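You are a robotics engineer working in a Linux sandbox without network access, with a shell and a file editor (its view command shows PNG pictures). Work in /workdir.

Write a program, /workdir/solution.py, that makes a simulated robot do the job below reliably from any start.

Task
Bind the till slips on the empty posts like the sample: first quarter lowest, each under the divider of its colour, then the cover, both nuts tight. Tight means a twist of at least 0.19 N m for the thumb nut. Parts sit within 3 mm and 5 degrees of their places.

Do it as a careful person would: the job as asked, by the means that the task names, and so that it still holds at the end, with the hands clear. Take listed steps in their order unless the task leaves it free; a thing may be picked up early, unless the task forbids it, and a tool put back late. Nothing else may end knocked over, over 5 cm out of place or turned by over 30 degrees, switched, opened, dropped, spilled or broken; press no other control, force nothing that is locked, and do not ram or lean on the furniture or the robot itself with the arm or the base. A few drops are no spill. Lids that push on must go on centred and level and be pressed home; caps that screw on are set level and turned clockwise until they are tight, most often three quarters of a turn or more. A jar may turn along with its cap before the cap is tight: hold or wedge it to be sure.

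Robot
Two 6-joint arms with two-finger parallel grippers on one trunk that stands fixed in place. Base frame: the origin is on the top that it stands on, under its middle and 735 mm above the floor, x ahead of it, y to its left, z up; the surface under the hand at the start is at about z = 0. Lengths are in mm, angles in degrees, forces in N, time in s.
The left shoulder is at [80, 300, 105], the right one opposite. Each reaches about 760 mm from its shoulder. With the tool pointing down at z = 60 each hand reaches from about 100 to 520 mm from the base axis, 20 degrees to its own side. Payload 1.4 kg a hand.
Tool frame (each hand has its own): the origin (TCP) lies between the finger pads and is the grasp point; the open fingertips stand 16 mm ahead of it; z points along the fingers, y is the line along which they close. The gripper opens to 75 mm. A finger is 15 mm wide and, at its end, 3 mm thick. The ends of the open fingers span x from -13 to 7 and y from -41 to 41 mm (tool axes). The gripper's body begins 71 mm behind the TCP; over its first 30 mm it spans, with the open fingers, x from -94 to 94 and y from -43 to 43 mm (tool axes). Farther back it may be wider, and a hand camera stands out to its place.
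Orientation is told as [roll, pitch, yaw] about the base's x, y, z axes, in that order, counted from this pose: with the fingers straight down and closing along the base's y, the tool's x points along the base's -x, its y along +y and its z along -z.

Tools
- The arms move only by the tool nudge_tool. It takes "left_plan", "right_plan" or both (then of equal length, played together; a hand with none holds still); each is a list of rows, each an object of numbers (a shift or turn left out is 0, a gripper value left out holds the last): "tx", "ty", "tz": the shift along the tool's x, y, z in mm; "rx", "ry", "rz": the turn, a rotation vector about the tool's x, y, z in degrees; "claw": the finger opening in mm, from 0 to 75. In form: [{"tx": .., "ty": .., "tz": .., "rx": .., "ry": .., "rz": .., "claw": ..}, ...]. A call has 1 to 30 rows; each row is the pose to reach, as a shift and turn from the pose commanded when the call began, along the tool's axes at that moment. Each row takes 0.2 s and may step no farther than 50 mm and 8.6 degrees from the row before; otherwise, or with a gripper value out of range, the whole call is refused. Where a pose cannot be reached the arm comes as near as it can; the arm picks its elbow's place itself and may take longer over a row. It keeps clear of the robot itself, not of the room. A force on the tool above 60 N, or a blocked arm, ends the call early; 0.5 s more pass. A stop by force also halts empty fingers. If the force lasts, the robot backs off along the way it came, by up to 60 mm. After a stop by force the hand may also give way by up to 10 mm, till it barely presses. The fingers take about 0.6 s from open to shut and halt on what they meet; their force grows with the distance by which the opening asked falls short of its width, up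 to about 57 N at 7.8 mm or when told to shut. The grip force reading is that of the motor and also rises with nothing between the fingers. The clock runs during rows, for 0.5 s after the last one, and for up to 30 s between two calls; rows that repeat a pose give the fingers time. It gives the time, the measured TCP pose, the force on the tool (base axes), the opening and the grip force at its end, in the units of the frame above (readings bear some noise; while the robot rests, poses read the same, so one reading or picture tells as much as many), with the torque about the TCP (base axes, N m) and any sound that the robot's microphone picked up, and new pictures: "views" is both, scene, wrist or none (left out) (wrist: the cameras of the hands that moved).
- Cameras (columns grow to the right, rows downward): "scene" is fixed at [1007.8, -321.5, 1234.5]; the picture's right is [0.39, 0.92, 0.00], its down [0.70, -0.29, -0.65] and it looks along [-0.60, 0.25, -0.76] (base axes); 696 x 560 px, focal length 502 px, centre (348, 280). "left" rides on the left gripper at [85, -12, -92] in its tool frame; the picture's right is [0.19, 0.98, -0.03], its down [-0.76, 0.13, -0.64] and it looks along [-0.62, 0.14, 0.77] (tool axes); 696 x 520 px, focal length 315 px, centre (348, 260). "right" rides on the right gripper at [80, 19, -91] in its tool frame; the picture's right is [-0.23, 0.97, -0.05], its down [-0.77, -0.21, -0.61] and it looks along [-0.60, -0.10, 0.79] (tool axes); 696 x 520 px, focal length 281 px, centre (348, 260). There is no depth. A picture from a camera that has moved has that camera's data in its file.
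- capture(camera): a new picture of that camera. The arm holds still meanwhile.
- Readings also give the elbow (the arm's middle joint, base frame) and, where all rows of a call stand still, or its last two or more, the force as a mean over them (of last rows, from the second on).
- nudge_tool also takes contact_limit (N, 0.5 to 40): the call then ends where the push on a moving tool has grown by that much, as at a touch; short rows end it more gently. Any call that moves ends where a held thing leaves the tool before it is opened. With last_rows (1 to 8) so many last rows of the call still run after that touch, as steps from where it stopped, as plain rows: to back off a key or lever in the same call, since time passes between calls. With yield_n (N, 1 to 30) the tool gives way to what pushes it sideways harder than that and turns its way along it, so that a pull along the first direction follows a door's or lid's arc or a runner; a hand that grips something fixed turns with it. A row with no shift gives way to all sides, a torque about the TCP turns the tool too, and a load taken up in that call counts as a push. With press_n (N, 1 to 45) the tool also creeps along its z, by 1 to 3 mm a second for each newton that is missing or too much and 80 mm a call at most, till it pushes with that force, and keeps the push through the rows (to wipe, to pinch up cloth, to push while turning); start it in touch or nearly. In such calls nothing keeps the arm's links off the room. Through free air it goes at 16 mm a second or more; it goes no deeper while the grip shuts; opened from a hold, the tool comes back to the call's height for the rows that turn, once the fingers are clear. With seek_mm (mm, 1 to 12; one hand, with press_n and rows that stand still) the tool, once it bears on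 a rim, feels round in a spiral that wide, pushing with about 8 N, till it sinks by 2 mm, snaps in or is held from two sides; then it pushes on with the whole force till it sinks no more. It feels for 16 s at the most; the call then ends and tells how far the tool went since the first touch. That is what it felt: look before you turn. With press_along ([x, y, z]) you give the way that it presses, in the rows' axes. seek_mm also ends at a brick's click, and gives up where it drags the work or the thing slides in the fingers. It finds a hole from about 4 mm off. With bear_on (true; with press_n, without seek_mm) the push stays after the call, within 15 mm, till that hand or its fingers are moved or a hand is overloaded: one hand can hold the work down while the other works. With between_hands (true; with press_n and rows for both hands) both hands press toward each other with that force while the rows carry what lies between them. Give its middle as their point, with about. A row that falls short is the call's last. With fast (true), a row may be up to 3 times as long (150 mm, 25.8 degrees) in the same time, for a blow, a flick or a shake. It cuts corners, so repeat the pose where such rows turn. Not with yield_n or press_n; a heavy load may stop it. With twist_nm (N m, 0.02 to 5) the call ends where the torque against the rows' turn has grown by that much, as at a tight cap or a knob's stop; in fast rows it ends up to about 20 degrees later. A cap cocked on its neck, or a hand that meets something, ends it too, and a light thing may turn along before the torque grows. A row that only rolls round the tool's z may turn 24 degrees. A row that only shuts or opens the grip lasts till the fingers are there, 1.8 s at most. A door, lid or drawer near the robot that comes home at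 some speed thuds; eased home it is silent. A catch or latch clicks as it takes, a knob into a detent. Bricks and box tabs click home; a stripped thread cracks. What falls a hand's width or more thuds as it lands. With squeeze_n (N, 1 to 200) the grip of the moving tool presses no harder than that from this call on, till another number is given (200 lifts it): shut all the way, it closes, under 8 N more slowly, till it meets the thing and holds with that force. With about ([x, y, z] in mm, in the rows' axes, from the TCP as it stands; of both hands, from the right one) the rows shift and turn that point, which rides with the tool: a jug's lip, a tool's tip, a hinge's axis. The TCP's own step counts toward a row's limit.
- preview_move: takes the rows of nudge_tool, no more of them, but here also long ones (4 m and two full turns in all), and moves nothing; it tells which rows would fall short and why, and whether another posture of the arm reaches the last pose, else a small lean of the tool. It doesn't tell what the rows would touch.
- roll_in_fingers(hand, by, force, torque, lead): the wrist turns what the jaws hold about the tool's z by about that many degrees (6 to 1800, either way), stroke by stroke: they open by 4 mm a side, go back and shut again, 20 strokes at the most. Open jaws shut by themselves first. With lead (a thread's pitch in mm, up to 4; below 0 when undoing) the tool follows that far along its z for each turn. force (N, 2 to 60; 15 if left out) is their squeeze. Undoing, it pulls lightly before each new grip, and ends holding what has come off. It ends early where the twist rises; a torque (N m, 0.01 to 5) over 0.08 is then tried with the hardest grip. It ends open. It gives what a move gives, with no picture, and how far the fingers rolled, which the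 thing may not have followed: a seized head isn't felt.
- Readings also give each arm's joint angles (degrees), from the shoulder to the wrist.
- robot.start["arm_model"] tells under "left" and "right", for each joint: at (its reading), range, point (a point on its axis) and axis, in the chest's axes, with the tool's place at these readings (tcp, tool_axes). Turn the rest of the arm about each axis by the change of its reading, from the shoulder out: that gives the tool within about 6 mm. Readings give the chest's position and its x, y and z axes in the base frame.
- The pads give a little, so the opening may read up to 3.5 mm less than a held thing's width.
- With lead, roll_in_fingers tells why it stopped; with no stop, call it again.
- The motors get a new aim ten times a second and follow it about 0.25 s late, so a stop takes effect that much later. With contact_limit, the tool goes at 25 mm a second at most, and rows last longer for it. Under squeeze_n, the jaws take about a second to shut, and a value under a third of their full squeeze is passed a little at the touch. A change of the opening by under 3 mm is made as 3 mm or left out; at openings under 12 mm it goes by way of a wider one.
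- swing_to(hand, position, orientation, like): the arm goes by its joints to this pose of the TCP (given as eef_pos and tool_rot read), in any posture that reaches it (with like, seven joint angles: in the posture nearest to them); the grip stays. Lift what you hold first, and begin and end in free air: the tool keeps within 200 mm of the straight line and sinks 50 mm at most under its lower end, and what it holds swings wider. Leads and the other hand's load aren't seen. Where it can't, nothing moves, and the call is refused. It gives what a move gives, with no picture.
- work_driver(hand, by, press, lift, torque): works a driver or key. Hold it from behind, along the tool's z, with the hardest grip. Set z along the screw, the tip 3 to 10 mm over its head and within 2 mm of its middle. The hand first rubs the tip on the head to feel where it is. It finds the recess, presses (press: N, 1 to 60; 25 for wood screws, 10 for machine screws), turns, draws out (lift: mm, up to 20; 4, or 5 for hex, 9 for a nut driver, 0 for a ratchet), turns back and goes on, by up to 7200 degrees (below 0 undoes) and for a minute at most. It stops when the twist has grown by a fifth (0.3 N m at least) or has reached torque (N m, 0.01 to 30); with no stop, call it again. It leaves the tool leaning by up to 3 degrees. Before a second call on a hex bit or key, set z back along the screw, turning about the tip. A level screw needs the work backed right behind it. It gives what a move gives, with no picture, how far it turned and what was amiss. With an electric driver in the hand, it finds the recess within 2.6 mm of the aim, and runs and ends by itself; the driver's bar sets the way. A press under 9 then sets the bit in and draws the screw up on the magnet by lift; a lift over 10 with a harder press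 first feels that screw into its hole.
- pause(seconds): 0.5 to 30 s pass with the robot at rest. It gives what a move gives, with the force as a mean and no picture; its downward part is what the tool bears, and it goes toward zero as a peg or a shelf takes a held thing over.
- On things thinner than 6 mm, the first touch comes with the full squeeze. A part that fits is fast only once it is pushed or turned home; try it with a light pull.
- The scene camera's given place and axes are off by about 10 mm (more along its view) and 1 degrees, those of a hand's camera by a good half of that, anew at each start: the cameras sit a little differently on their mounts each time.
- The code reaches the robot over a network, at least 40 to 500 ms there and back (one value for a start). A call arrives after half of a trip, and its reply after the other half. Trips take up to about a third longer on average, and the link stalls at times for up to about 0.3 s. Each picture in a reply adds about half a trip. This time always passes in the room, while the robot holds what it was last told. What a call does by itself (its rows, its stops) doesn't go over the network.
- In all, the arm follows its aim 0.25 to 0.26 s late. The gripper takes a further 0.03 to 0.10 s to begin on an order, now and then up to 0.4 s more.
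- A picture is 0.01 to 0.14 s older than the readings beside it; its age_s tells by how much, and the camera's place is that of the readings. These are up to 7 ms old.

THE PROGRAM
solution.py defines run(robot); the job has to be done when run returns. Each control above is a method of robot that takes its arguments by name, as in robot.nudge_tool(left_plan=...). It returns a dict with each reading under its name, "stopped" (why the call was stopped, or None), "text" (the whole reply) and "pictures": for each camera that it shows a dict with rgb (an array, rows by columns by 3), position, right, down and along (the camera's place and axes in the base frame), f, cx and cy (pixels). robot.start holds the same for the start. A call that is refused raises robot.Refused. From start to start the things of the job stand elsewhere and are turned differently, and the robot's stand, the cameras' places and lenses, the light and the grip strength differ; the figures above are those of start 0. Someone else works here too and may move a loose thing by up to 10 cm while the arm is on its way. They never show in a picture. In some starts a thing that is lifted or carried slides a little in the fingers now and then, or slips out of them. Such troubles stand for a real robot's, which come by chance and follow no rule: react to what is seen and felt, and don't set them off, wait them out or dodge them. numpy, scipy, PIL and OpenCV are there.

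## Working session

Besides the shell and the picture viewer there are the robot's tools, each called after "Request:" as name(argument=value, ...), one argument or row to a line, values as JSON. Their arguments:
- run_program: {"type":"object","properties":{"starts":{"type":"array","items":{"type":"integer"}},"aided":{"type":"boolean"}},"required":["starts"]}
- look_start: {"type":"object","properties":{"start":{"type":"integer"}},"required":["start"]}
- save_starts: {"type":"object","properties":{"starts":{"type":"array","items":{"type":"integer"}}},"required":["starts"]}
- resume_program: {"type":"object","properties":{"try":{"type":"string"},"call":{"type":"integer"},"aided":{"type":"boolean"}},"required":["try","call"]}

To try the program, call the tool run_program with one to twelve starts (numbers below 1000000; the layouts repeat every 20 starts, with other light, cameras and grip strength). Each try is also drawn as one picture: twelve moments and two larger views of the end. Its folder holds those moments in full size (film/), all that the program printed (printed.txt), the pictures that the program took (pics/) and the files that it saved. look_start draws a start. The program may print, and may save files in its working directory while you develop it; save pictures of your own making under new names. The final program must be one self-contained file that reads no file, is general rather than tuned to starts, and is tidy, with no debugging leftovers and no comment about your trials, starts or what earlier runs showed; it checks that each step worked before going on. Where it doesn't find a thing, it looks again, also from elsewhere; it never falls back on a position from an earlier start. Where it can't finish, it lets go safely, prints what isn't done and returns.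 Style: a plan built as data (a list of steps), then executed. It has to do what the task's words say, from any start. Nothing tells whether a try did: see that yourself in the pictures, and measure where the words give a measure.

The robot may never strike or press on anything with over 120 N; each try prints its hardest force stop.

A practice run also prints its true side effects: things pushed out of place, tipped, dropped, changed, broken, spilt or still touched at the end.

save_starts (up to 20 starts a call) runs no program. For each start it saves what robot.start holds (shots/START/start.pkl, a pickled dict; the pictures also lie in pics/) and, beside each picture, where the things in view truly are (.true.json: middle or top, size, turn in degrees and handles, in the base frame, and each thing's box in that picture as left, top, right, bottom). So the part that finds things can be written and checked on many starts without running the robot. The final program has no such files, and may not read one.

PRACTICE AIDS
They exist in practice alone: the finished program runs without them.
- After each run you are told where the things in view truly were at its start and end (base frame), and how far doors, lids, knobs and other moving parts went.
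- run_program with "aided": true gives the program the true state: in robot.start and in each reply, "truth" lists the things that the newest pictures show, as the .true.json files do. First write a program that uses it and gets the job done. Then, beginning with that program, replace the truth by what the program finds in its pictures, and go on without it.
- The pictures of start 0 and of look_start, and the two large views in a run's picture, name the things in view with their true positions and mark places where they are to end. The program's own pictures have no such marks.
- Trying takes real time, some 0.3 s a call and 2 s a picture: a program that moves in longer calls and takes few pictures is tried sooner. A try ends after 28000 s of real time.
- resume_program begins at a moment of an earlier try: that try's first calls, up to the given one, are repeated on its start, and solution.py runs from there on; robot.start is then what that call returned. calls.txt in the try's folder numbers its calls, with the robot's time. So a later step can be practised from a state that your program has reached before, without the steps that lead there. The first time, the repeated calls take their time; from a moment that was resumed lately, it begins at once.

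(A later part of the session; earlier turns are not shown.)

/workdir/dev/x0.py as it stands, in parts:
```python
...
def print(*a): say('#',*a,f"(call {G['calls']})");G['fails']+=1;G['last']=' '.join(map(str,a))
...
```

```bash
cd /workdir && cat > dev/wr.py <<'E'
import sys,re,glob
for f in sorted(glob.glob('/workdir/runs/'+sys.argv[1]+'/log.txt')):
    print(f);o=''
    for l in open(f):
        m=re.match(r'\s+(wring|stroke) (\S+) lag (\S+) hand (\S+) nut \[(.*?)\] file \[(.*?)\] F.*(True|False)',l)
        if m:
            if m[1]=='stroke': o+=f"{m[2]}{'!' if m[7]=='True' else ''} "
            elif len(sys.argv)>2: o+=f"{round(float(m[2])*100)}/{m[3]}/{m[5][:-2]}/{m[6][:-2]} "
            else: o+=f"{round(float(m[2])*100)} "
        elif o and ' gap ' in l: print('  ',o,'gap',re.findall(r'-?\d+\.\d',l)[2]);o=''
E
python dev/wr.py "026*" v
```

```text
/workdir/runs/026_start108/log.txt
/workdir/runs/026_start109/log.txt
   0.06 0.08 0.1 0.04 0.11 0.03 0.1 0.06 -0.11!  gap -0.2
   18/-1.8/94/147 19/-1.7/90/147 32/-1.4/86/147 13/-1.5/82/147 24/-2.0/79/147 24/-2.0/75/147 32/-2.3/72/147 49/-2.9/68/147 29/-2.7/68/147 38/-2.5/64/147 25/-2.4/64/147 50/-3.0/61/147 31/-2.6/61/147 41/-3.2/58/147 32/-3.0/58/147  gap -0.5
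   0.02 0.07 0.05 0.08 0.07 0.05 0.09 0.01 -0.09!  gap -1.0
   20/-1.6/-39/148 35/-1.8/-42/148 34/-1.9/-46/148 31/-1.9/-50/148 32/-2.3/-53/148 32/-2.4/-57/148 34/-2.6/-61/147 41/-3.0/-64/147 31/-2.7/-64/147 38/-2.8/-68/147 37/-2.6/-68/147  gap -0.4
/workdir/runs/026_start110/log.txt
/workdir/runs/026_start111/log.txt
   0.05 0.07 0.07 0.11 0.01 0.08 0.08 0.06 0.08 0.03!  gap 0.3
   16/1.3/-155/-40 22/1.0/-160/-40 17/1.0/-164/-40 21/0.8/-168/-40 18/1.1/-171/-40 24/1.4/-175/-40 23/1.4/-179/-40 13/1.5/177/-40 16/1.8/173/-40 19/1.7/169/-40 23/1.9/166/-40 16/2.0/162/-40  gap 0.3
   15/0.9/159/-40 21/1.3/156/-40 13/1.5/152/-40 22/1.2/148/-40 24/1.2/144/-40 18/1.6/140/-40 26/1.6/136/-40 15/1.8/133/-40 27/1.8/129/-40 23/1.7/125/-40 27/1.8/121/-40 20/1.9/117/-40  gap -0.4
   24/0.7/115/-40 15/1.2/111/-40 26/1.6/108/-40 19/1.0/103/-40 25/1.8/100/-40 25/1.4/95/-40 24/1.5/92/-40 13/1.7/88/-40 25/1.9/84/-40 31/1.9/80/-40 34/2.1/77/-40 24/2.0/73/-40  gap -0.4
   23/0.8/70/-40 19/1.5/66/-40 25/1.3/62/-40 15/1.4/59/-40 30/1.3/55/-40 24/1.7/51/-40 12/1.6/47/-40 33/1.7/43/-41 26/1.8/39/-41 34/1.9/36/-41 22/1.8/32/-41 22/2.1/28/-41  gap -0.0
   26/1.3/26/-41 30/1.4/23/-41 24/1.7/19/-41 24/1.7/15/-41 21/2.0/11/-41 25/2.0/7/-41 16/1.9/4/-41 17/2.2/0/-41 91/4.5/-1/-41 67/4.2/-1/-41  gap -0.1
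   0.07 0.05 0.0 0.04 0.08 0.05 0.06 0.08 0.13 0.15 -0.06!  gap 0.1
   11/1.4/174/-43 18/1.5/171/-43 13/1.5/167/-43 16/1.7/163/-43 27/1.5/159/-43 16/1.8/155/-43 23/1.7/151/-43 30/1.7/147/-43 12/1.6/143/-43 18/1.9/139/-43 31/2.0/136/-43 25/2.1/132/-43  gap 0.0
   15/1.2/129/-43 17/1.9/126/-43 28/1.5/121/-43 33/2.0/118/-43 24/2.0/114/-44 24/1.8/110/-44 30/1.8/106/-44 36/2.1/102/-44 23/2.1/98/-44 26/2.1/94/-44 24/2.1/90/-44 26/2.3/86/-44  gap -0.4
   19/1.9/84/-44 40/2.0/80/-44 14/1.4/79/-44 24/2.0/76/-44 26/1.8/72/-44 21/1.7/68/-45 25/2.0/64/-45 41/2.1/60/-45 17/1.5/60/-45 23/2.1/57/-45 31/2.3/53/-45 26/2.3/49/-45 31/2.4/45/-45 29/2.5/41/-45  gap -0.4
   23/1.8/39/-45 35/2.0/35/-45 28/2.4/32/-45 28/2.5/28/-45 42/2.1/23/-46 19/1.5/23/-46 34/2.3/20/-46 42/2.3/16/-46 18/1.6/15/-46 52/2.7/12/-46 40/2.6/12/-46  gap -0.2
```

```bash
cd /workdir && wc -l src/* && cat src/30_arm.py
```

```text
  161 src/10_geometry.py
  176 src/20_calibration.py
  176 src/30_arm.py
  337 src/40_vision.py
  238 src/50_desk.py
  207 src/55_planning.py
  350 src/60_job.py
 1645 total

# ---------------------------------------------------------------- the arms

ROW_KEYS = ("tx", "ty", "tz", "rx", "ry", "rz")
OPEN = 75.0
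RAISED = np.array([0, 5, 75, 80, 90, 0.0])
PARKED = np.array([-45, -30, 100, 80, 90, 0.0])
SURVEY = np.array([[37, 3, 88, 83, 120, -98], [2, -13, 117, 73, 138, -109], [-21, 19, 74, 83, 123, -107],
                   [-10, 10, 96, 81, 131, -70], [6, -13, 98, 80, 76, 59], [-41, 12, 68, 84, 61, 109],
                   [-43, 13, 92, 79, 40, 103], [34, 9, 70, 81, 81, 105], [16, 32, 69, 81, 49, 84],
                   [10, 12, 89, 82, 38, 26.0]])
TREMBLE = np.outer(np.linspace(0.3, 0, 10) * (-1) ** np.arange(10), [1, 1, -1, -1, 1, 1])
LIFT_STEP = 5

# The hand as balls (x, y, z, radius) in the tool frame; a finger's y counts from its inner face.
FINGERTIP = 16.0
FINGER_BALLS = np.array([[4, 1.5, 14.5, 1.5], [-1, 1.5, 14.5, 1.5], [-5.5, 1.5, 14.5, 1.5], [3, 3, 8, 3], [-6.5, 3, 8, 3],
                         [1, 5, -2, 6], [-8, 5, -2, 6], [-1, 7, -14, 9], [-10, 7, -14, 9], [-4, 10, -30, 13],
                         [-16, 10, -30, 13], [-8, 14, -52, 18], [-34, 14, -54, 18]])
BODY_BALLS = np.vstack([grid([-72, -42, -12], [-42, -14, 14, 42], [-86], [26]),
                        [[35, 0, -104, 28], [76, -12, -98, 28], [76, 12, -98, 28], [-44, 0, -130, 50]]])
LINK_RADIUS = 48.0


def balls_at(frames, balls):
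    points = apply(frames, balls[:, :3])
    return np.concatenate([points, np.broadcast_to(balls[:, 3:], points.shape[:-1] + (1,))], -1)


class Arm:
    """One arm. Its poses are true ones: the calibrated errors are taken out of the readings."""

    def __init__(self, robot, hand):
        self.robot, self.hand = robot, hand
        self.errors, self.drift, self.joints = np.zeros(len(ERROR_SIZES)), 0.0, None
        self.load, self.grip = None, None                    # the part in the fingers, and the tool's pose on it
        self.read(robot.start)
        self.mount = inv(forward(hand, self.joints)) @ Shot.stated_pose(robot.start["pictures"][hand])
        self.lose_aim()

    def read(self, reply):
        axes = Rotation.from_euler("xyz", reply[self.hand + "_tool_rot"], degrees=True).as_matrix()
        joints = inverse(self.hand, pose(axes, reply[self.hand + "_eef_pos"]) @ TOOL_DOWN)
        if np.isnan(joints).any():
            raise Trouble(f"the {self.hand} arm is stretched out")
        if self.joints is not None:
            self.drift = float(np.clip(self.drift + (joints[0] - self.joints[0]) / BASE_PLAY, -1, 1))
        self.joints, self.opening, self.reply = joints, reply[self.hand + "_grip_width"], reply
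        if self.load:
            self.load.pose = self.tool @ inv(self.grip)
        return reply

    def lose_aim(self):
        """Rows count from the commanded pose. Where that is not known, the reading has to stand in for it."""
        self.aim, self.aim_unsure = forward(self.hand, self.joints), True

    @property
    def tool(self):
        return tool_pose(self.hand, self.errors, self.joints - BASE_PLAY * self.drift * (np.arange(6) == 0))

    @property
    def aimed(self):
        return inverse(self.hand, self.aim)

    @property
    def holding(self):
        return bool(self.load) and -6 < self.opening - self.load.size[1] < 2.5

    @property
    def twist(self):
        """The torque that works against a clockwise turn, in N m."""
        return self.reply[self.hand + "_ft_torque"][2]

    def near(self, joints, distance, angle):
        miss = six_of(inv(forward(self.hand, joints)) @ forward(self.hand, self.joints))
        return norm(miss[:3]) < distance and norm(miss[3:]) < angle

    def joints_for(self, tool):
        """The joint readings at which the tool truly has this pose."""
        bent = inverse(self.hand, inv(arm_seat(self.hand, self.errors)) @ tool) - self.errors[:6]
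        known = np.nan_to_num(bent)
        return bent - sag(known - sag(known))

    def balls(self, joints, opening):
        """The room that hand and links take up at these joint readings."""
        hand = [(FINGER_BALLS + [0, opening / 2, 0, 0]) * [1, side, 1, 1] for side in (-1, 1)] + [BODY_BALLS]
        points = apply(arm_seat(self.hand, self.errors) @ MIRROR[self.hand], chain(joints + self.errors[:6])[1])
        links = np.stack([points[..., k, :] * (1 - share) + points[..., k + 1, :] * share for k, shares in
                          ((1, (0.6, 0.8, 1)), (2, (0.2, 0.4, 0.6, 0.8, 1)), (3, (1,))) for share in shares], -2)
        return np.concatenate([balls_at(tool_pose(self.hand, self.errors, joints), np.vstack(hand)),
                               np.insert(links, 3, LINK_RADIUS, -1)], -2)

    def column(self, joints):
        """Joint readings that lift the hand step by step: straight up while the joints have room, then by the shoulder."""
        heights, tool = np.arange(0, 205, LIFT_STEP), tool_pose(self.hand, self.errors, joints)
        straight = np.vstack([joints, self.joints_for(shift(z=heights[1:]) @ tool)])
        last = np.logical_and.accumulate((joint_room(straight[1:]) > 3) & (straight[1:, 2] > STRETCHED)).sum()
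        path = straight[np.minimum(np.arange(len(heights)), last)]
        lever = max(norm((tool - arm_foot(self.hand))[:2, 3]), 200)
        path[:, 1] -= np.degrees(np.maximum(heights - heights[last], 0) / lever)
        return path

    def play(self, path, claw=None, **options):
        """Plays joint readings as rows. Tells whether the robot stopped on the way."""
        aims, stopped = forward(self.hand, path), None
        while len(aims) and not stopped:
            sixes = six_of(inv(self.aim) @ aims[:30])
            rows = [dict(zip(ROW_KEYS, map(float, six)), **({} if claw is None else {"claw": float(claw)})) for six in sixes]
            reply = self.read(self.robot.nudge_tool(**{self.hand + "_plan": rows}, **options))
            stopped = reply["stopped"] or "out of reach" in reply["text"]
            self.aim, aims = aims[:30][-1], aims[30:]
            remark(self, len(rows))   #DEV
        if stopped:
            self.lose_aim()
        if self.load and not self.holding:
            raise Trouble(f"the {self.load.name} is not between the fingers")
        return stopped

    def follow(self, path, stride=35.0, **options):
        """Goes through joint readings in rows of at most that many mm."""
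        path = np.vstack([np.linspace(first, second, int(norm(second - first)) + 2) for first, second in zip(path, path[1:])])
        tools = forward(self.hand, path)
        steps = six_of(inv(tools[:-1]) @ tools[1:])
        rows = np.r_[0, np.cumsum(np.maximum(norm(steps[:, :3], axis=1) / stride, norm(steps[:, 3:], axis=1) / 7.5))]
        marks = np.linspace(0, rows[-1], int(rows[-1]) + 2)[1:]
        return self.play(np.stack([np.interp(marks, rows, angles) for angles in path.T], 1), **options)

    def line(self, goal, stride=15.0, **options):
        """Moves the tool straight from where it was last sent to a pose."""
        start = tool_pose(self.hand, self.errors, self.aimed)
        path = self.joints_for(start @ motion(six_of(inv(start) @ goal) * np.linspace(0, 1, 12)[:, None]))
        if joint_room(path).min() < -1:
            raise Trouble(f"the {self.hand} arm does not reach there")
        return self.follow(path, stride, **options)

    def rise(self, height):
        return self.follow(self.column(self.aimed)[:int(height / LIFT_STEP) + 1], 12)

    def lower(self, goal, stride=5.0, push=4.0, **options):
        """Goes down to a pose and pushes a little where it falls short. Gives how far above it the tool stays."""
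        stopped, beyond = self.line(goal, stride, **options), 0.0
        while not stopped and beyond < push and (self.tool - goal)[2, 3] > 0.7:
            beyond = min(beyond + (self.tool - goal)[2, 3], push)
            stopped = self.line(shift(z=-beyond) @ goal, 1.0)
        return (self.tool - goal)[2, 3]

    def settle(self):
        """Trembles, so that the joints' friction does not hold the arm off its aim."""
        goal = self.aimed
        for _ in range(3):
            self.play(goal + TREMBLE)
            say("    settle", six_of(inv(self.aim) @ forward(self.hand, self.joints)), self.aim_unsure)   #DEV
            if not self.aim_unsure and self.near(goal, 3, 0.8):
                return
            self.aim, self.aim_unsure = forward(self.hand, self.joints), False
            self.follow([self.joints, goal], 10)

    def claw(self, opening):
        self.play(self.aimed[None], claw=opening)

    def take(self, part):
        self.claw(0)
        self.load, self.grip, part.held = part, inv(part.pose) @ self.tool, True
        if not self.holding:
            raise Trouble(f"the fingers did not close on the {part.name}")

    def let_go(self, opening=OPEN):
        if self.load:
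            self.load.held = False
        self.load = self.grip = None
        self.claw(opening)

    def shot(self):
        self.play([self.aimed] * 2, views="wrist")
        return Shot(self.hand, self.reply["pictures"][self.hand], self.mount, self.opening, self.drift, self.errors)
```

```bash
cd /workdir && cat src/60_job.py
```

```text
# ---------------------------------------------------------------- the job

TRIES = 8
SNUG = 0.15                                                  # N m by which the twist has grown once a nut bears on the cover
TIGHT, TIGHT_ENOUGH = 0.37, 0.29                             # readings, friction included; the second is for pads that slip
PECKS = grid(*[np.arange(-4, 4.1, 0.25)] * 2)                # where a hole may be felt for, round the aim


class Job:
    def __init__(self, robot):
        self.robot, self.arms, self.desk = robot, [Arm(robot, hand) for hand in HANDS], Desk()
        self.planner, self.views, self.picked_at = Planner(self.desk, self.arms), [], None
        self.swings = cycle((0, 9, -9))                      # a survey that is repeated looks from other places

    # ------------------------------------------------------------ moving and looking

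    def travel(self, arm, goal):
        """Takes an arm to joint readings, with the other one out of the way."""
        for mover in sorted(self.arms, key=lambda other: other is arm):
            target = goal if mover is arm else PARKED
            if joint_room(target) < 0:
                raise Trouble(f"the {mover.hand} arm does not reach there")
            if mover.aim_unsure:
                mover.settle()
            if np.abs(mover.joints - target).max() > 1.5:
                mover.follow(self.planner.route(mover, target), 25 if mover.load else 35)
            if not mover.near(target, 20, 4):
                mover.lose_aim()
                raise Trouble(f"the {mover.hand} arm did not get where it was sent")

    def hover(self, arm, tool, height):
        joints = arm.joints_for(tool)
        if joint_room(joints) < 0:
            raise Trouble(f"the {arm.hand} arm does not reach there")
        self.travel(arm, arm.column(joints)[round(height / LIFT_STEP)])

    def look(self, arm):
        """Takes a picture. What the hand holds is measured in it and then masked."""
        shot, part = arm.shot(), arm.load
        shot.neutral = self.desk.neutral[arm.hand]
        if part:
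            freedom = (3, 2, 0.5, 2, 2, 0.01, 0.01) if part.kind == "nut" else (8, 3, 4, 5, 8, 4, 0.01)
            match = fit(part, part.pose, [shot], [], freedom, (5, 3, 2, 1.5, 1) if part.kind == "nut" else (10, 7, 5, 3, 2, 1.5, 1))
            note("held", part, match, [shot], self.desk)   #DEV
            if not match.firm(part):
                raise Trouble(f"the {part.name} is not seen in the hand")
            arm.grip, part.pose = inv(match.pose) @ shot.tool, match.pose
            shot.clear &= ~shot.cover([apply(part.pose, grid(*part.box.T))], 5)
        return shot

    def look_from(self, arm, joints):
        self.travel(arm, joints)
        return self.look(arm)

    def survey(self):
        """Photographs the desk from all sides, calibrates the arms on these pictures and finds the parts."""
        self.views, swing = [], next(self.swings) * (np.arange(6) == 0)
        for arm in self.arms:
            arm.settle()
            arm.follow([arm.joints, RAISED, PARKED])
        for arm in self.arms:
            for joints in SURVEY + swing:
                arm.follow([arm.joints, joints])
                self.views.append((arm, joints, arm.shot()))
            arm.follow([arm.joints, PARKED])
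        shots = [shot for _, _, shot in self.views]
        errors = calibrate(shots)
        self.desk.identify(shots)
        change = self.desk.level()
        self.desk.map_ground()
        for arm in self.arms:
            arm.errors = reseated(arm.hand, errors[arm.hand], change)

    def search(self, part):
        """Looks for a part round its last known place, and then all over the desk. Gives the pictures."""
        near, shots = best_shots([shot for _, _, shot in self.views], part.pose, (110, 110), 6), []
        for wanted in (True, False):
            for arm, joints, old in self.views:
                if (old in near) == wanted:
                    shots.append(self.look_from(arm, joints))
            if self.desk.find_again(part, shots) or self.desk.sits(part, shots):
                return shots
        raise Trouble(f"the {part.name} is nowhere to be seen")

    # ------------------------------------------------------------ taking and putting down

    def shove(self, part):
        arm, start, end = self.planner.shove(part)
        self.hover(arm, start, 30)
        arm.claw(0)
        arm.settle()
        short = arm.lower(start)
        note("shove", part, arm, short, start)   #DEV
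        arm.line(end, 5)
        arm.rise(40)
        arm.claw(OPEN)
        self.search(part)

    def pick(self, part, aside=False):
        """Makes sure of where the part lies, grips it and lifts it. Gives the arm that holds it."""
        for _ in range(TRIES):
            for other in self.desk.lying_on(part):
                self.put_down(self.pick(other, aside=True))
            leg, expected = self.planner.leg(part, aside), part.pose
            if not leg:
                self.shove(part)
                continue
            arm = leg.arm
            note("leg", part, leg)   #DEV
            self.hover(arm, part.pose @ leg.grip, 40)
            arm.claw(wide_of(part))
            if not self.desk.confirm(part, [self.look(arm)]):
                self.search(part)
            elif norm((part.pose - expected)[:3, 3]) < 6:
                break
        else:
            raise Trouble(f"the {part.name} is not where it seems to be")
        tool, extra = part.pose @ leg.grip, 3.0 * (part.size[2] < 6)
        arm.follow(arm.column(arm.joints_for(tool))[8:2:-1], 10)
        arm.settle()
        short = arm.lower(shift(z=-extra) @ tool)
        note("down", part, arm, short, tool)   #DEV
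        if short > extra + 0.75 * BITES[part.kind]:
            raise Trouble(f"the fingers do not get down beside the {part.name}")
        self.picked_at = part.pose
        arm.take(part)
        arm.rise(40)
        self.look(arm)
        return arm

    def put_down(self, arm):
        """Lays the held part on the resting place from which it is best taken to its goal, or else where it lay."""
        part = arm.load
        leg = self.planner.leg(part, aside=True)
        place = leg.place if leg else self.picked_at
        self.hover(arm, place @ arm.grip, 20)
        short = arm.lower(place @ arm.grip, push=3.0)
        note("put", part, arm, short, place @ arm.grip)   #DEV
        arm.let_go(wide_of(part))
        part.pose = shift(z=(place - part.pose)[2, 3]) @ upright(part.pose)
        arm.rise(40)

    def fetch(self, part):
        """Gets the part into a grip in which it can be set on its goal, changing hands where needed."""
        for _ in range(TRIES):
            arm = self.pick(part)
            leg = self.planner.leg(part)
            if leg and leg.last:
                return arm, inv(self.desk.back.pose) @ leg.place
            self.put_down(arm)
        raise Trouble(f"no hand gets the {part.name} to the posts")

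    # ------------------------------------------------------------ the posts

    def sight_file(self, arm, goal):
        """Holds the part beside the posts, so that one picture shows both it and the file."""
        top, (ahead, aside) = self.desk.top(), (-20, 40) if arm.load.kind == "nut" else (20, 72)
        for _ in range(3):
            tool = self.desk.back.pose @ goal @ arm.grip
            tools = shift(*apply(turn(z=yaw_of(tool)), grid([ahead], [-aside, aside], [-goal[2, 3]])).T) @ tool
            shots = [self.look_from(arm, joints) for joints in self.planner.viewpoints(arm, tools)]
            if self.desk.confirm(top, shots):
                return
            self.search(top)
        raise Trouble("the file is not where it seems to be")

    def find_posts(self, arm, goal, depth=8.0):
        """Lowers the held part on the tips till they enter it. The goal counts from the back."""
        part = arm.load
        touching = shift(z=POST_HEIGHT * part.scale + part.size[2] - goal[2, 3]) @ goal
        for doubt in (1.3, 1.7, 2.2):
            self.sight_file(arm, goal)
            tool, stray, odds = self.desk.back.pose @ touching @ arm.grip, np.zeros(2), bell(PECKS / doubt)
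            self.hover(arm, tool, 15)
            for _ in range(7):
                spot = PECKS[odds.argmax()]
                aim = shift(*(spot - stray)) @ tool
                arm.line(shift(z=5) @ aim, 4)
                arm.settle()
                over = six_of(inv(tool) @ shift(*spot) @ tool)   #DEV
                short = arm.lower(shift(z=-depth) @ aim, 1.2, push=0.0)
                note("peck", part, arm, short, tool, over)   #DEV
                if short < depth - 2.8:
                    return aim @ inv(arm.grip) @ inv(touching) @ goal
                felt = (arm.tool - tool)[:2, 3]
                stray, odds = stray + (felt - spot) / 2, odds * (1 - 0.85 * bell(PECKS - felt))
            arm.rise(20)
        raise Trouble(f"the {part.name} does not go on the posts")

    def bind(self, part):
        """Threads a part on the posts and takes it down as far as it goes."""
        if part in self.desk.stack:
            return
        arm, goal = self.fetch(part)
        seat = shift(z=THREAD if part.kind == "nut" else 1) @ self.find_posts(arm, goal)
        for _ in range(3):
            short = arm.lower(seat @ arm.grip, 3.0, contact_limit=14)
            note("seat", part, arm, short, seat @ arm.grip)   #DEV
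            if short < 8:
                break
            arm.settle()
        if (part.pose - self.desk.tips()[0])[2, 3] > part.size[2] - 3:
            raise Trouble(f"the {part.name} does not go down the posts")
        arm.let_go(wide_of(part))
        arm.rise(40)
        if not self.desk.sits(part, [self.look(arm)]):
            self.search(part)
        if part not in self.desk.stack:
            raise Trouble(f"the {part.name} does not sit on the file")

    # ------------------------------------------------------------ the nuts

    def run_down(self, nut):
        """Turns a nut in long strokes till it begins to bear on the cover."""
        self.bind(nut)
        arm, grips = self.planner.stroke(nut)
        self.sight_nut(arm, nut, grips)
        path = self.approach_nut(arm, nut, grips[::4])
        for _ in range(int(10 * 180 / len(grips))):
            self.grip_nut(arm, nut, path[0], PRESSES[0])
            arm.play(pressing(path[1:], PRESSES[0]), twist_nm=SNUG)
            snug = arm.reply["stopped"] or arm.twist > 0.2
            turned(arm, nut, "stroke")   #DEV
            self.free_nut(arm, nut)
            if snug:
                break
            arm.play(path[-2::-1])
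        if self.sight_nut(arm, nut, grips) > THREAD / 2:
            raise Trouble(f"the {nut.name} has not come down to the cover")

    def tighten(self, nut):
        """Turns a nut by small steps till the twist is high enough. Presses harder if the file turns along."""
        press = PRESSES[1]
        for wanted in [TIGHT] * 8 + [TIGHT_ENOUGH] * 4:
            arm, grips = self.planner.stroke(nut)
            before, path = self.desk.back.pose, self.approach_nut(arm, nut, grips[:25:2])
            self.grip_nut(arm, nut, path[0], press)
            tight = any(self.wring(arm, joints, wanted) for joints in pressing(path[1:], press))
            self.free_nut(arm, nut)
            gap = self.sight_nut(arm, nut, grips)
            if tight and gap < THREAD / 2:
                return
            if abs(yaw_of(inv(before) @ self.desk.back.pose)) > 4:
                press = PRESSES[2]
        raise Trouble(f"the {nut.name} does not get tight")

    @staticmethod
    def wring(arm, joints, wanted):
        """Turns on to these joint readings. Tells whether two readings in a row then show the wanted twist."""
        for _ in range(2):
            arm.play(joints[None])
            turned(arm, arm.load, "wring")   #DEV
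            if arm.twist < wanted:
                return False
            wanted -= 0.05
        return True

    @staticmethod
    def grip_nut(arm, nut, joints, press):
        arm.take(nut)
        arm.follow([joints, pressing(joints, press)], 10)

    def free_nut(self, arm, nut):
        """Takes the press and the twist off a nut, and lets go."""
        arm.follow([arm.aimed, arm.joints], 15)
        arm.let_go(wide_of(nut) + 6)
        nut.pose = self.desk.seats(nut)[0]

    def approach_nut(self, arm, nut, grips):
        """Takes the open hand down to the first of these grips. Gives the joint readings of them all."""
        tools = self.desk.seats(nut)[0] @ grips
        self.hover(arm, tools[0], 20)
        arm.settle()
        arm.follow(arm.column(arm.joints_for(tools[0]))[4::-1], 6)
        return arm.joints_for(tools)

    def sight_nut(self, arm, nut, grips):
        """Makes sure from above these grips that the nut is on its post. Gives how high it stands above the cover."""
        for grip in grips[::len(grips) // 2]:
            self.hover(arm, self.desk.seats(nut)[0] @ grip, 40)
            shots = [self.look(arm)]
            if not self.desk.confirm(self.desk.cover, shots):
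                self.search(self.desk.cover)
                continue
            gap = self.desk.gap_under(nut, shots)
            if np.isfinite(gap):
                return gap
        shots = self.search(nut)
        if nut not in self.desk.stack:
            raise Trouble(f"the {nut.name} has left its post")
        return self.desk.gap_under(nut, shots)

    # ------------------------------------------------------------ ending a step

    def recover(self):
        """After a mishap: lays down what is still held, frees the hands and looks for what has been lost."""
        for arm in self.arms:
            part = arm.load
            if arm.holding and part not in self.desk.stack:
                self.put_down(arm)
            elif part:
                arm.let_go(wide_of(part))
                self.search(self.desk.top() if part in self.desk.stack else part)

    def withdraw(self):
        for arm in self.arms:
            self.travel(arm, PARKED)


@dataclass
class Step:
    title: str
    action: callable
    parts: tuple = ()


def make_plan(job):
    desk = job.desk
    plates = [plate for quarter in zip(desk.bundles, desk.dividers) for plate in quarter] + [desk.cover]
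    plan = [Step("find the parts", job.survey)]
    plan += [Step(f"bind the {plate.name}", job.bind, (plate,)) for plate in plates]
    for nut in desk.nuts:
        plan += [Step(f"set the {nut.name} on its post", job.bind, (nut,)),
                 Step(f"run the {nut.name} down", job.run_down, (nut,)),
                 Step(f"tighten the {nut.name}", job.tighten, (nut,))]
    return plan + [Step("take the hands clear", job.withdraw)]


def carry_out(job, step):
    """Tries a step till it works. Tells whether it did."""
    for _ in range(TRIES):
        try:
            job.recover()
            step.action(*step.parts)
            return True
        except (Trouble, job.robot.Refused) as trouble:
            print(f"{step.title}: {trouble}")
    return False


def run(robot):
    job = Job(robot)
    plan = make_plan(job)
    for done, step in enumerate(plan):
        if not carry_out(job, step):
            carry_out(job, plan[-1])
            print("not done:", "; ".join(left.title for left in plan[done:-1]))
            return
    print("done: the slips are bound and both nuts are tight")
```

```bash
cd /workdir && cat src/55_planning.py && cat dev/x0.py
```

```text
# ---------------------------------------------------------------- choosing grips, resting places and routes

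BITES = {"bundle": 7.0, "divider": 2.0, "cover": 2.0, "nut": 9.0}      # how far the fingertips have to get down a part's side
FINGER_PLAY = 5.0                                            # between an open finger and the part
CRUISE = 85.0                                                # hands and loads travel above this height
SHOVE = 45.0                                                 # how far a part is pushed that cannot be gripped where it lies
PRESSES = (14.0, 24.0, 32.0)                                 # newtons on a nut, so that the file does not turn with it
MAST = (np.eye(4), np.array([[-45, -45, 0], [45, 45, 900.0]]))
FOOT_BOX = np.array([[-60, -60, 0], [60, 60, 45.0]])
NEAREST = 160.0                                              # a tool stays this far from its own arm's foot
PARKED_BOX = np.array([[-90, -112, 0], [50, 112, 450.0]])    # a parked arm with its base plate


def clearance(balls, solids):
    """The smallest gap between balls and solids; these reach down to the desk."""
    gaps = np.full(balls.shape[:-2], 99.0)
    for frame, box in solids:
        local = apply(inv(frame), balls[..., :3])
        outside = np.maximum(np.maximum(box[0] - [0, 0, 200] - local, local - box[1]), 0)
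        gaps = np.minimum(gaps, (norm(outside, axis=-1) - balls[..., 3]).min(-1))
    return gaps


def part_balls(part):
    spans = [np.linspace(low + 4, high - 4, int((high - low) / 14) + 1) for low, high in part.box.T[:2]]
    return grid(*spans, [-part.size[2] / 2], [7])


def laden_balls(arm, joints):
    load = [balls_at(tool_pose(arm.hand, arm.errors, joints) @ inv(arm.grip), part_balls(arm.load))] if arm.load else []
    return np.concatenate([arm.balls(joints, arm.opening)] + load, -2)


def wide_of(part):
    return part.size[1] + 2 * FINGER_PLAY


def grip_on(part, yaw, offset, lean, roll):
    """The tool's pose on a part: turned, moved along it, leaning about the closing line and rolled sideways."""
    dip = 6 * np.abs(np.sin(np.radians(lean))) + part.size[1] / 2 * np.abs(np.radians(roll))
    return (turn(z=yaw) @ shift(offset * part.scale, 0, dip - BITES[part.kind]) @ turn(x=roll) @ turn(y=lean)
            @ TOOL_DOWN @ shift(z=-FINGERTIP))


def grips_on(part):
    yaws, offsets = (np.arange(0, 360, 15), [0]) if part.kind == "nut" else ([0, 180], np.arange(-64, 65, 16))
    return grip_on(part, *grid(yaws, offsets, np.arange(-42, 43, 7), [-6, -3, 0, 3, 6] if part.size[2] > 6 else [0]).T)


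def awkwardness(grips):
    """0 for an upright grip in the middle. Leaning toward the camera costs most, as it flattens the view."""
    roll, lean = np.degrees(np.arcsin([grips[..., 2, 1], grips[..., 2, 0]]))
    offset = norm(apply(grips, [[0, 0, FINGERTIP]])[..., 0, :2], axis=-1)
    return (offset / 45) ** 2 + (lean / np.where(lean < 0, 20, 28)) ** 2 + (roll / 2.5) ** 2


def cheapest(options, complaint):
    cost, *choice = min(options, key=lambda option: option[0])
    if np.isinf(cost):
        raise Trouble(complaint)
    return choice


@dataclass
class Leg:
    """One hand takes the part in this grip to a place: its goal, or a resting place for the next grip."""
    arm: Arm
    grip: np.ndarray
    place: np.ndarray
    last: bool
    cost: float


class Planner:
    def __init__(self, desk, arms):
        self.desk, self.arms = desk, arms

    def obstacles(self, arm, *but):
        arms = [(arm_foot(other.hand), FOOT_BOX if other is arm else PARKED_BOX) for other in self.arms]
        return self.desk.solids(*but) + [MAST] + arms

    def gaps(self, arm, joints):
        return clearance(laden_balls(arm, joints), self.obstacles(arm))

    def viewpoints(self, arm, tools):
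        """For those of the tool poses that can be reached: joint readings above them, just clear of the posts."""
        for joints in arm.joints_for(tools):
            if joint_room(joints) > 1:
                column = arm.column(joints)
                heights = (laden_balls(arm, column) @ [0, 0, 1, -1]).min(-1)
                yield from column[(heights > self.desk.tips()[0, 2, 3]) & (self.gaps(arm, column) > 8)][:1]

    def route(self, arm, goal):
        """Joint readings up from where the arm is, across at the lowest level that is clear, and down to the goal."""
        def lowest(joints):
            return (laden_balls(arm, joints) @ [0, 0, 1, -1]).min(-1)

        columns = [arm.column(joints) for joints in (arm.aimed, goal)]
        bulge = np.outer(np.sin(np.linspace(0, np.pi, 40)), np.arange(6) == 0)
        for margin, swerve, level in grid([12, 0], [0, 25], CRUISE + np.arange(0, 120, 20)):
            up, down = (column[:1 + np.sum(np.maximum.accumulate(lowest(column)) < level)] for column in columns)
            across = np.linspace(up[-1], down[-1], 40) - swerve * bulge
            if lowest(across).min() > CRUISE - 5 and self.gaps(arm, across).min() > margin:
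                return np.vstack([up, across, down[::-1]])
        raise Trouble(f"the {arm.hand} arm finds no free way")

    def pose_costs(self, arm, part, tools):
        """Small where the hand, open for the part or else shut, has room and the joints are far from their ends."""
        joints = arm.joints_for(tools)
        room = np.minimum(joint_room(joints), (norm((tools - arm_foot(arm.hand))[..., :2, 3], axis=-1) - NEAREST) / 4)
        costs, obstacles = np.full(room.shape, np.inf), self.obstacles(arm, part, *self.desk.stack[1:])
        gaps = clearance(arm.balls(joints[room > 2], wide_of(part) if part else 0), obstacles)
        costs[room > 2] = np.where(gaps > 0, 4 / room[room > 2] + 3 / (1 + gaps ** 2 / 4), np.inf)
        return costs

    def pick_costs(self, arm, part, grips):
        tools = part.pose @ grips
        tips = apply(tools, grid([-8, 0, 8], np.outer([-1, 1], part.size[1] / 2 + np.array([5, 9])).ravel(), [FINGERTIP]))
        rough = self.desk.ground.at(self.desk.ground.of("rough"), tips).mean(-1)
        return self.pose_costs(arm, part, tools) + awkwardness(grips) * (1 if part.size[2] > 6 else 1.5) + 3 * rough

    def goal_costs(self, arm, part, grips, goals):
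        """For each grip and goal: how well the part can be lowered there from above the posts."""
        over = shift(z=self.desk.tips()[0, 2, 3] + part.size[2] + 8 - goals[:, 2, 3]) @ goals
        raised = shift(z=2) @ goals
        costs = sum(self.pose_costs(arm, part, frames @ grips[:, None]) for frames in (raised, over)) / 2
        return costs + awkwardness(grips)[:, None] * (40 if part.kind == "nut" else 3)

    def resting_places(self, part):
        """Poses on free, even ground, and how much speaks against each."""
        ground, outline = self.desk.ground, part_balls(part)
        x, y, yaw = grid(*(np.arange(low, high, 18) for low, high in DESK.T), np.arange(0, 360, 15)).T
        places = shift(x, y, part.size[2]) @ turn(z=yaw)
        places = places[ground.at(ground.of("desk"), apply(places, grid(*part.box.T))).min(-1) > 0.5]
        gaps = clearance(balls_at(places, outline), self.obstacles(None, part))
        places, gaps = places[gaps > 10], gaps[gaps > 10]
        rough, padded = (ground.at(layer, apply(places, outline[:, :3]))
                         for layer in (cv2.dilate(ground.of("rough"), disc(7)), ground.of("padded")))
        costs = 8 * rough.max(-1) + 20 * rough.mean(-1) + np.ptp(padded, axis=-1) + 100 / gaps ** 2
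        costs += (160 / norm(places[:, :2, 3], axis=1)) ** 6
        places[:, 2, 3] -= PAD_THICKNESS * (1 - padded.max(-1))
        return places, costs

    def leg(self, part, aside=False):
        """The first leg of the part's best way to its seat, or None if no hand gets at it. A held part keeps its grip."""
        grips, goals, legs, picks = grips_on(part), self.desk.seats(part), [], []
        for arm in [arm for arm in self.arms if arm.load is part] or self.arms:
            own = arm.grip[None] if arm.load else grips
            costs = np.zeros(1) if arm.load else self.pick_costs(arm, part, grips)
            own, costs = own[np.isfinite(costs)], costs[np.isfinite(costs)]
            for side in (own[:, 1, 1] >= 0, own[:, 1, 1] < 0):
                picks += [(arm, own[side][k], costs[side][k]) for k in np.argsort(costs[side])[:2]]
            if len(own) and not aside:
                totals = costs[:, None] + self.goal_costs(arm, part, own, goals)
                k, goal = np.unravel_index(totals.argmin(), totals.shape)
                legs.append(Leg(arm, own[k], goals[goal], True, totals.min()))
        if picks and min([leg.cost for leg in legs], default=np.inf) > min(cost for _, _, cost in picks) + 4:
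            legs += self.legs_to_rest(part, grips, goals, picks)
        return min([leg for leg in legs if np.isfinite(leg.cost)], key=lambda leg: leg.cost, default=None)

    def legs_to_rest(self, part, grips, goals, picks):
        """For each way to pick the part up, the resting place from which it best gets on."""
        places, costs = self.resting_places(part)
        onward = 30 + norm((places - goals[0])[:, :2, 3], axis=1) / 20
        grips = grips[awkwardness(grips) < (0.01 if part.kind == "nut" else 1.5)][::6 if part.kind == "nut" else 1]
        for arm in self.arms:
            finish = self.goal_costs(arm, part, grips, goals).min(1) + awkwardness(grips)
            for side in (grips[:, 1, 1] >= 0, grips[:, 1, 1] < 0):
                if np.isfinite(finish[side].min()):
                    grip = grips[side][finish[side].argmin()]
                    onward = np.minimum(onward, finish[side].min() + self.pose_costs(arm, part, places @ grip))
        for arm, grip, cost in picks:
            totals = 3 + cost + costs + onward + self.pose_costs(arm, part, places @ grip)
            if len(totals):
                yield Leg(arm, grip, places[totals.argmin()], False, totals.min())

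    def shove(self, part):
        """An arm, and the poses between which its shut fingers push a part to where it is easier to grip."""
        options, grips = [], grips_on(part)
        yaws, leans = grid(np.arange(0, 360, 15), np.arange(-49, 50, 7)).T
        for side in turn(z=np.arange(0, 360, 45 if part.kind == "nut" else 90)):
            edge = upright(part.pose) @ side @ shift(apply(inv(side), grid(*part.box.T))[:, 0].max())
            starts, ends = (edge @ shift(out) @ grip_on(part, yaws, 0, leans, 0) for out in (22, 10 - SHOVE))
            place = edge @ shift(-SHOVE) @ inv(edge) @ part.pose
            onward = min(min((self.pose_costs(arm, part, place @ grips) + awkwardness(grips)).min(),
                             30 + abs(norm((place - arm_foot(arm.hand))[:2, 3]) - 350) / 4) for arm in self.arms)
            onward += 15 * (clearance(balls_at(place, part_balls(part)), self.obstacles(None, part)) < 0)
            for arm in self.arms:
                totals = onward + self.pose_costs(arm, None, starts) + np.abs(leans) / 10
                totals[joint_room(arm.joints_for(ends)) < 2] = np.inf
                options.append((totals.min(), arm, starts[totals.argmin()], ends[totals.argmin()]))
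        return cheapest(options, f"no hand can get at the {part.name}")

    def stroke(self, nut):
        """An arm, and the grips 2 degrees apart through which it best turns a nut clockwise on its post."""
        options = []
        for arm, lean in product(self.arms, np.arange(-21, 22, 7)):
            grips = shift(z=2) @ grip_on(nut, -np.arange(0, 570, 2), 0, lean, 0)
            tools = self.desk.seats(nut)[0] @ grips
            costs = self.pose_costs(arm, nut, tools)
            costs[joint_room(pressing(np.nan_to_num(arm.joints_for(tools)), PRESSES[-1])) < 0] = np.inf
            for count in (105, 89, 69, 49, 33, 17):
                totals = np.lib.stride_tricks.sliding_window_view(costs, count).mean(1) + 150 / count + abs(lean) / 5
                options.append((totals.min(), arm, grips[totals.argmin():][:count]))
        return cheapest(options, f"no hand can turn the {nut.name}")



import pickle,os,hashlib,time,traceback,copy,builtins
np.set_printoptions(precision=1,suppress=True,linewidth=200,floatmode='fixed')
LOG=[];G=dict(calls=0,truth={},fails=0)
def say(*a):
    with open('log.txt','a') as f: builtins.print(*a,file=f)
def print(*a): say('#',*a,f"(call {G['calls']})");G['fails']+=1;G['last']=' '.join(map(str,a))
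def sh(s): return dict(s.__dict__,rgb=cv2.imencode('.png',s.rgb)[1],clear=np.packbits(s.clear))
def note(tag,part,x,*a):
    if isinstance(x,Match):
        sides=np.abs(part.outline()[:,4])>.7;d=a[1]
        say(f"{len(LOG):3d} {tag} {part.name}",six_of(inv(a[2] if len(a)>2 else part.pose)@x.pose),f"sh {x.share(sides):.2f} {x.share(~sides):.2f} n {x.seen.sum():.0f} dt {norm(x.tint-part.tint):.2f}",'' if x.firm(part) else 'NO')
        LOG.append(0);pickle.dump(dict(tag=tag,part=dict(part.__dict__),match=x.__dict__,shots=[sh(s) for s in a[0]],parts=[dict(p.__dict__) for p in d.parts],stack=[p.name for p in d.stack],palette=d.palette),open(f'n{len(LOG)-1:03d}.pkl','wb'))
    elif isinstance(x,Leg): say(f"    leg {part.name} {x.arm.hand} off {apply(x.grip,[[0,0,16]])[0,0]:.0f} lean {np.degrees(np.arcsin(x.grip[2,0])):.0f} roll {np.degrees(np.arcsin(x.grip[2,1])):.0f} last {x.last} cost {x.cost:.1f} at",part.pose[:3,3],f"call {G['calls']}")
    else: say(f"    {tag} short {a[0]:.1f} at",six_of(inv(a[1])@x.tool)[:3],*[v[:3] for v in a[2:]],'F',x.reply[x.hand+'_ft_force'])
def save(job,f):
    d=job.desk;pickle.dump(([{k:v for k,v in a.__dict__.items() if k in('errors','mount','aim','aim_unsure','drift')} for a in job.arms],[p.__dict__ for p in d.parts],d.palette,d.neutral,[p.name for p in d.stack],G['survey']),open(f,'wb'))
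def restore(job,f):
    d=job.desk;arms,parts,d.palette,d.neutral,st,G['survey']=pickle.load(open(f,'rb'));g,views=pickle.load(open(G['survey'],'rb'))
    for p,v in zip(d.parts+job.arms,parts+arms): p.__dict__.update(v)
    d.ground=TopView.__new__(TopView);d.ground.__dict__=g;d.stack=[p for n in st for p in d.parts if p.name==n]
    for h,q,v in views:
        s=Shot.__new__(Shot);s.__dict__=v;s.rgb=cv2.imdecode(v['rgb'],1);s.clear=np.unpackbits(v['clear'])[:s.rgb[...,0].size].reshape(s.rgb.shape[:2])>0;job.views.append((job.arms[HANDS.index(h)],q,s))
def remark(a,n):
    G['calls']+=1
    odd=[l for l in a.reply['text'].split('\n') if l and not l.startswith(('time_s','left_','right_','chest ')) and 'joints allow' not in l and '.png' not in l and 'mean' not in l[:40] and 'torque grew' not in l]
    miss=six_of(inv(a.aim)@forward(a.hand,a.joints))
    if odd or (norm(miss[:3])>9 and not (a.load and a.load.threaded)): say('    !',a.hand,a.reply['time_s'],'call',G['calls'],n,miss,a.joints,a.opening,' | '.join(odd)[:400])
    if a.reply.get('truth'): G['truth'][G['calls']]=a.reply['truth']
def turned(a,nut,tag):
    N=[x for x in a.reply.get('truth') or [] if x['name']=='thumb nut' and norm(x['centre'][:2]-nut.pose[:2,3])<25];B=[x['yaw'] for x in a.reply.get('truth') or [] if x['name']=='file cover']
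    say('   ',tag,a.twist,'lag %.1f'%(inverse(a.hand,a.aim)-a.joints)[5],'hand %.1f'%yaw_of(a.tool),'nut',[x['yaw'] for x in N],'file',B,'F',a.reply[a.hand+'_ft_force'],bool(a.reply['stopped']),'call',G['calls'])
def verdict(robot):
    r=robot.nudge_tool(left_plan=[{}],views='scene');T=r.get('truth');out=f"t={r['time_s']:.0f} troubles {G['fails']-1}"
    if not T: return out
    by={x['name']:x for x in T};b=by['file back'];F=shift(*b['centre'])@turn(z=b['yaw']);bad=[];z=-99
    for n in [f'{c} {k}' for c in QUARTERS for k in('slip bundle','divider')]+['file cover']:
        if n not in by: bad.append(n+'?');continue
        x,y,h=apply(inv(F),[by[n]['centre']])[0];x-=6.5*('divider' in n)
        if np.hypot(x,y)>3 or abs((by[n]['yaw']-b['yaw']+180)%360-180)>4 or not(z==-99 or 1<h-z<8): bad.append(n)
        z=h
    N=[apply(inv(F),[x['centre']])[0]-[0,0,z] for x in T if x['name']=='thumb nut']
    return out+f" bad {bad} nuts {np.round(N).astype(int).tolist()}"
_carry=carry_out
def carry_out(job,step):
    if step.title=='find the parts':
        try: return _carry(job,step)
        finally:
            G['survey']=os.path.abspath('survey.pkl');pickle.dump((job.desk.ground and job.desk.ground.__dict__,[(a.hand,q,sh(s)) for a,q,s in job.views]),open('survey.pkl','wb'))
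            for p in job.desk.parts:
                if p.pose is not None: say('   ',p.name,p.pose[:3,3],yaw_of(p.pose).round(),tilt_of(p.pose).round(1),round(p.scale,3))
    if step.title.startswith(SKIP): return True
    say('##',step.title,'call',G['calls']);save(job,f"state{G['calls']}.pkl");return _carry(job,step)
_run=run
def run(robot):
    if robot.start.get('truth'): G['truth'][0]=robot.start['truth']
    try:
        if RESUME:
            folder,call,title=RESUME;G['calls']=call+1
            robot.start.update(robot.nudge_tool(left_plan=[{}],right_plan=[{}],views='wrist'))
            job=Job(robot);restore(job,f'/workdir/runs/{folder}/state{call}.pkl');plan=make_plan(job)
            ok=all(carry_out(job,s) for s in plan[[s.title for s in plan].index(title):]);print('done' if ok else 'not done')
        else: _run(robot)
    except Exception: say(traceback.format_exc());G['last']='CRASH '+traceback.format_exc()[-200:]
    v=G['last'][:60+150*('CRASH' in G['last'])]+' | '+verdict(robot);say('VERDICT',v);builtins.print(v);pickle.dump(G['truth'],open('truth.pkl','wb'))
RESUME=None;SKIP=()
```

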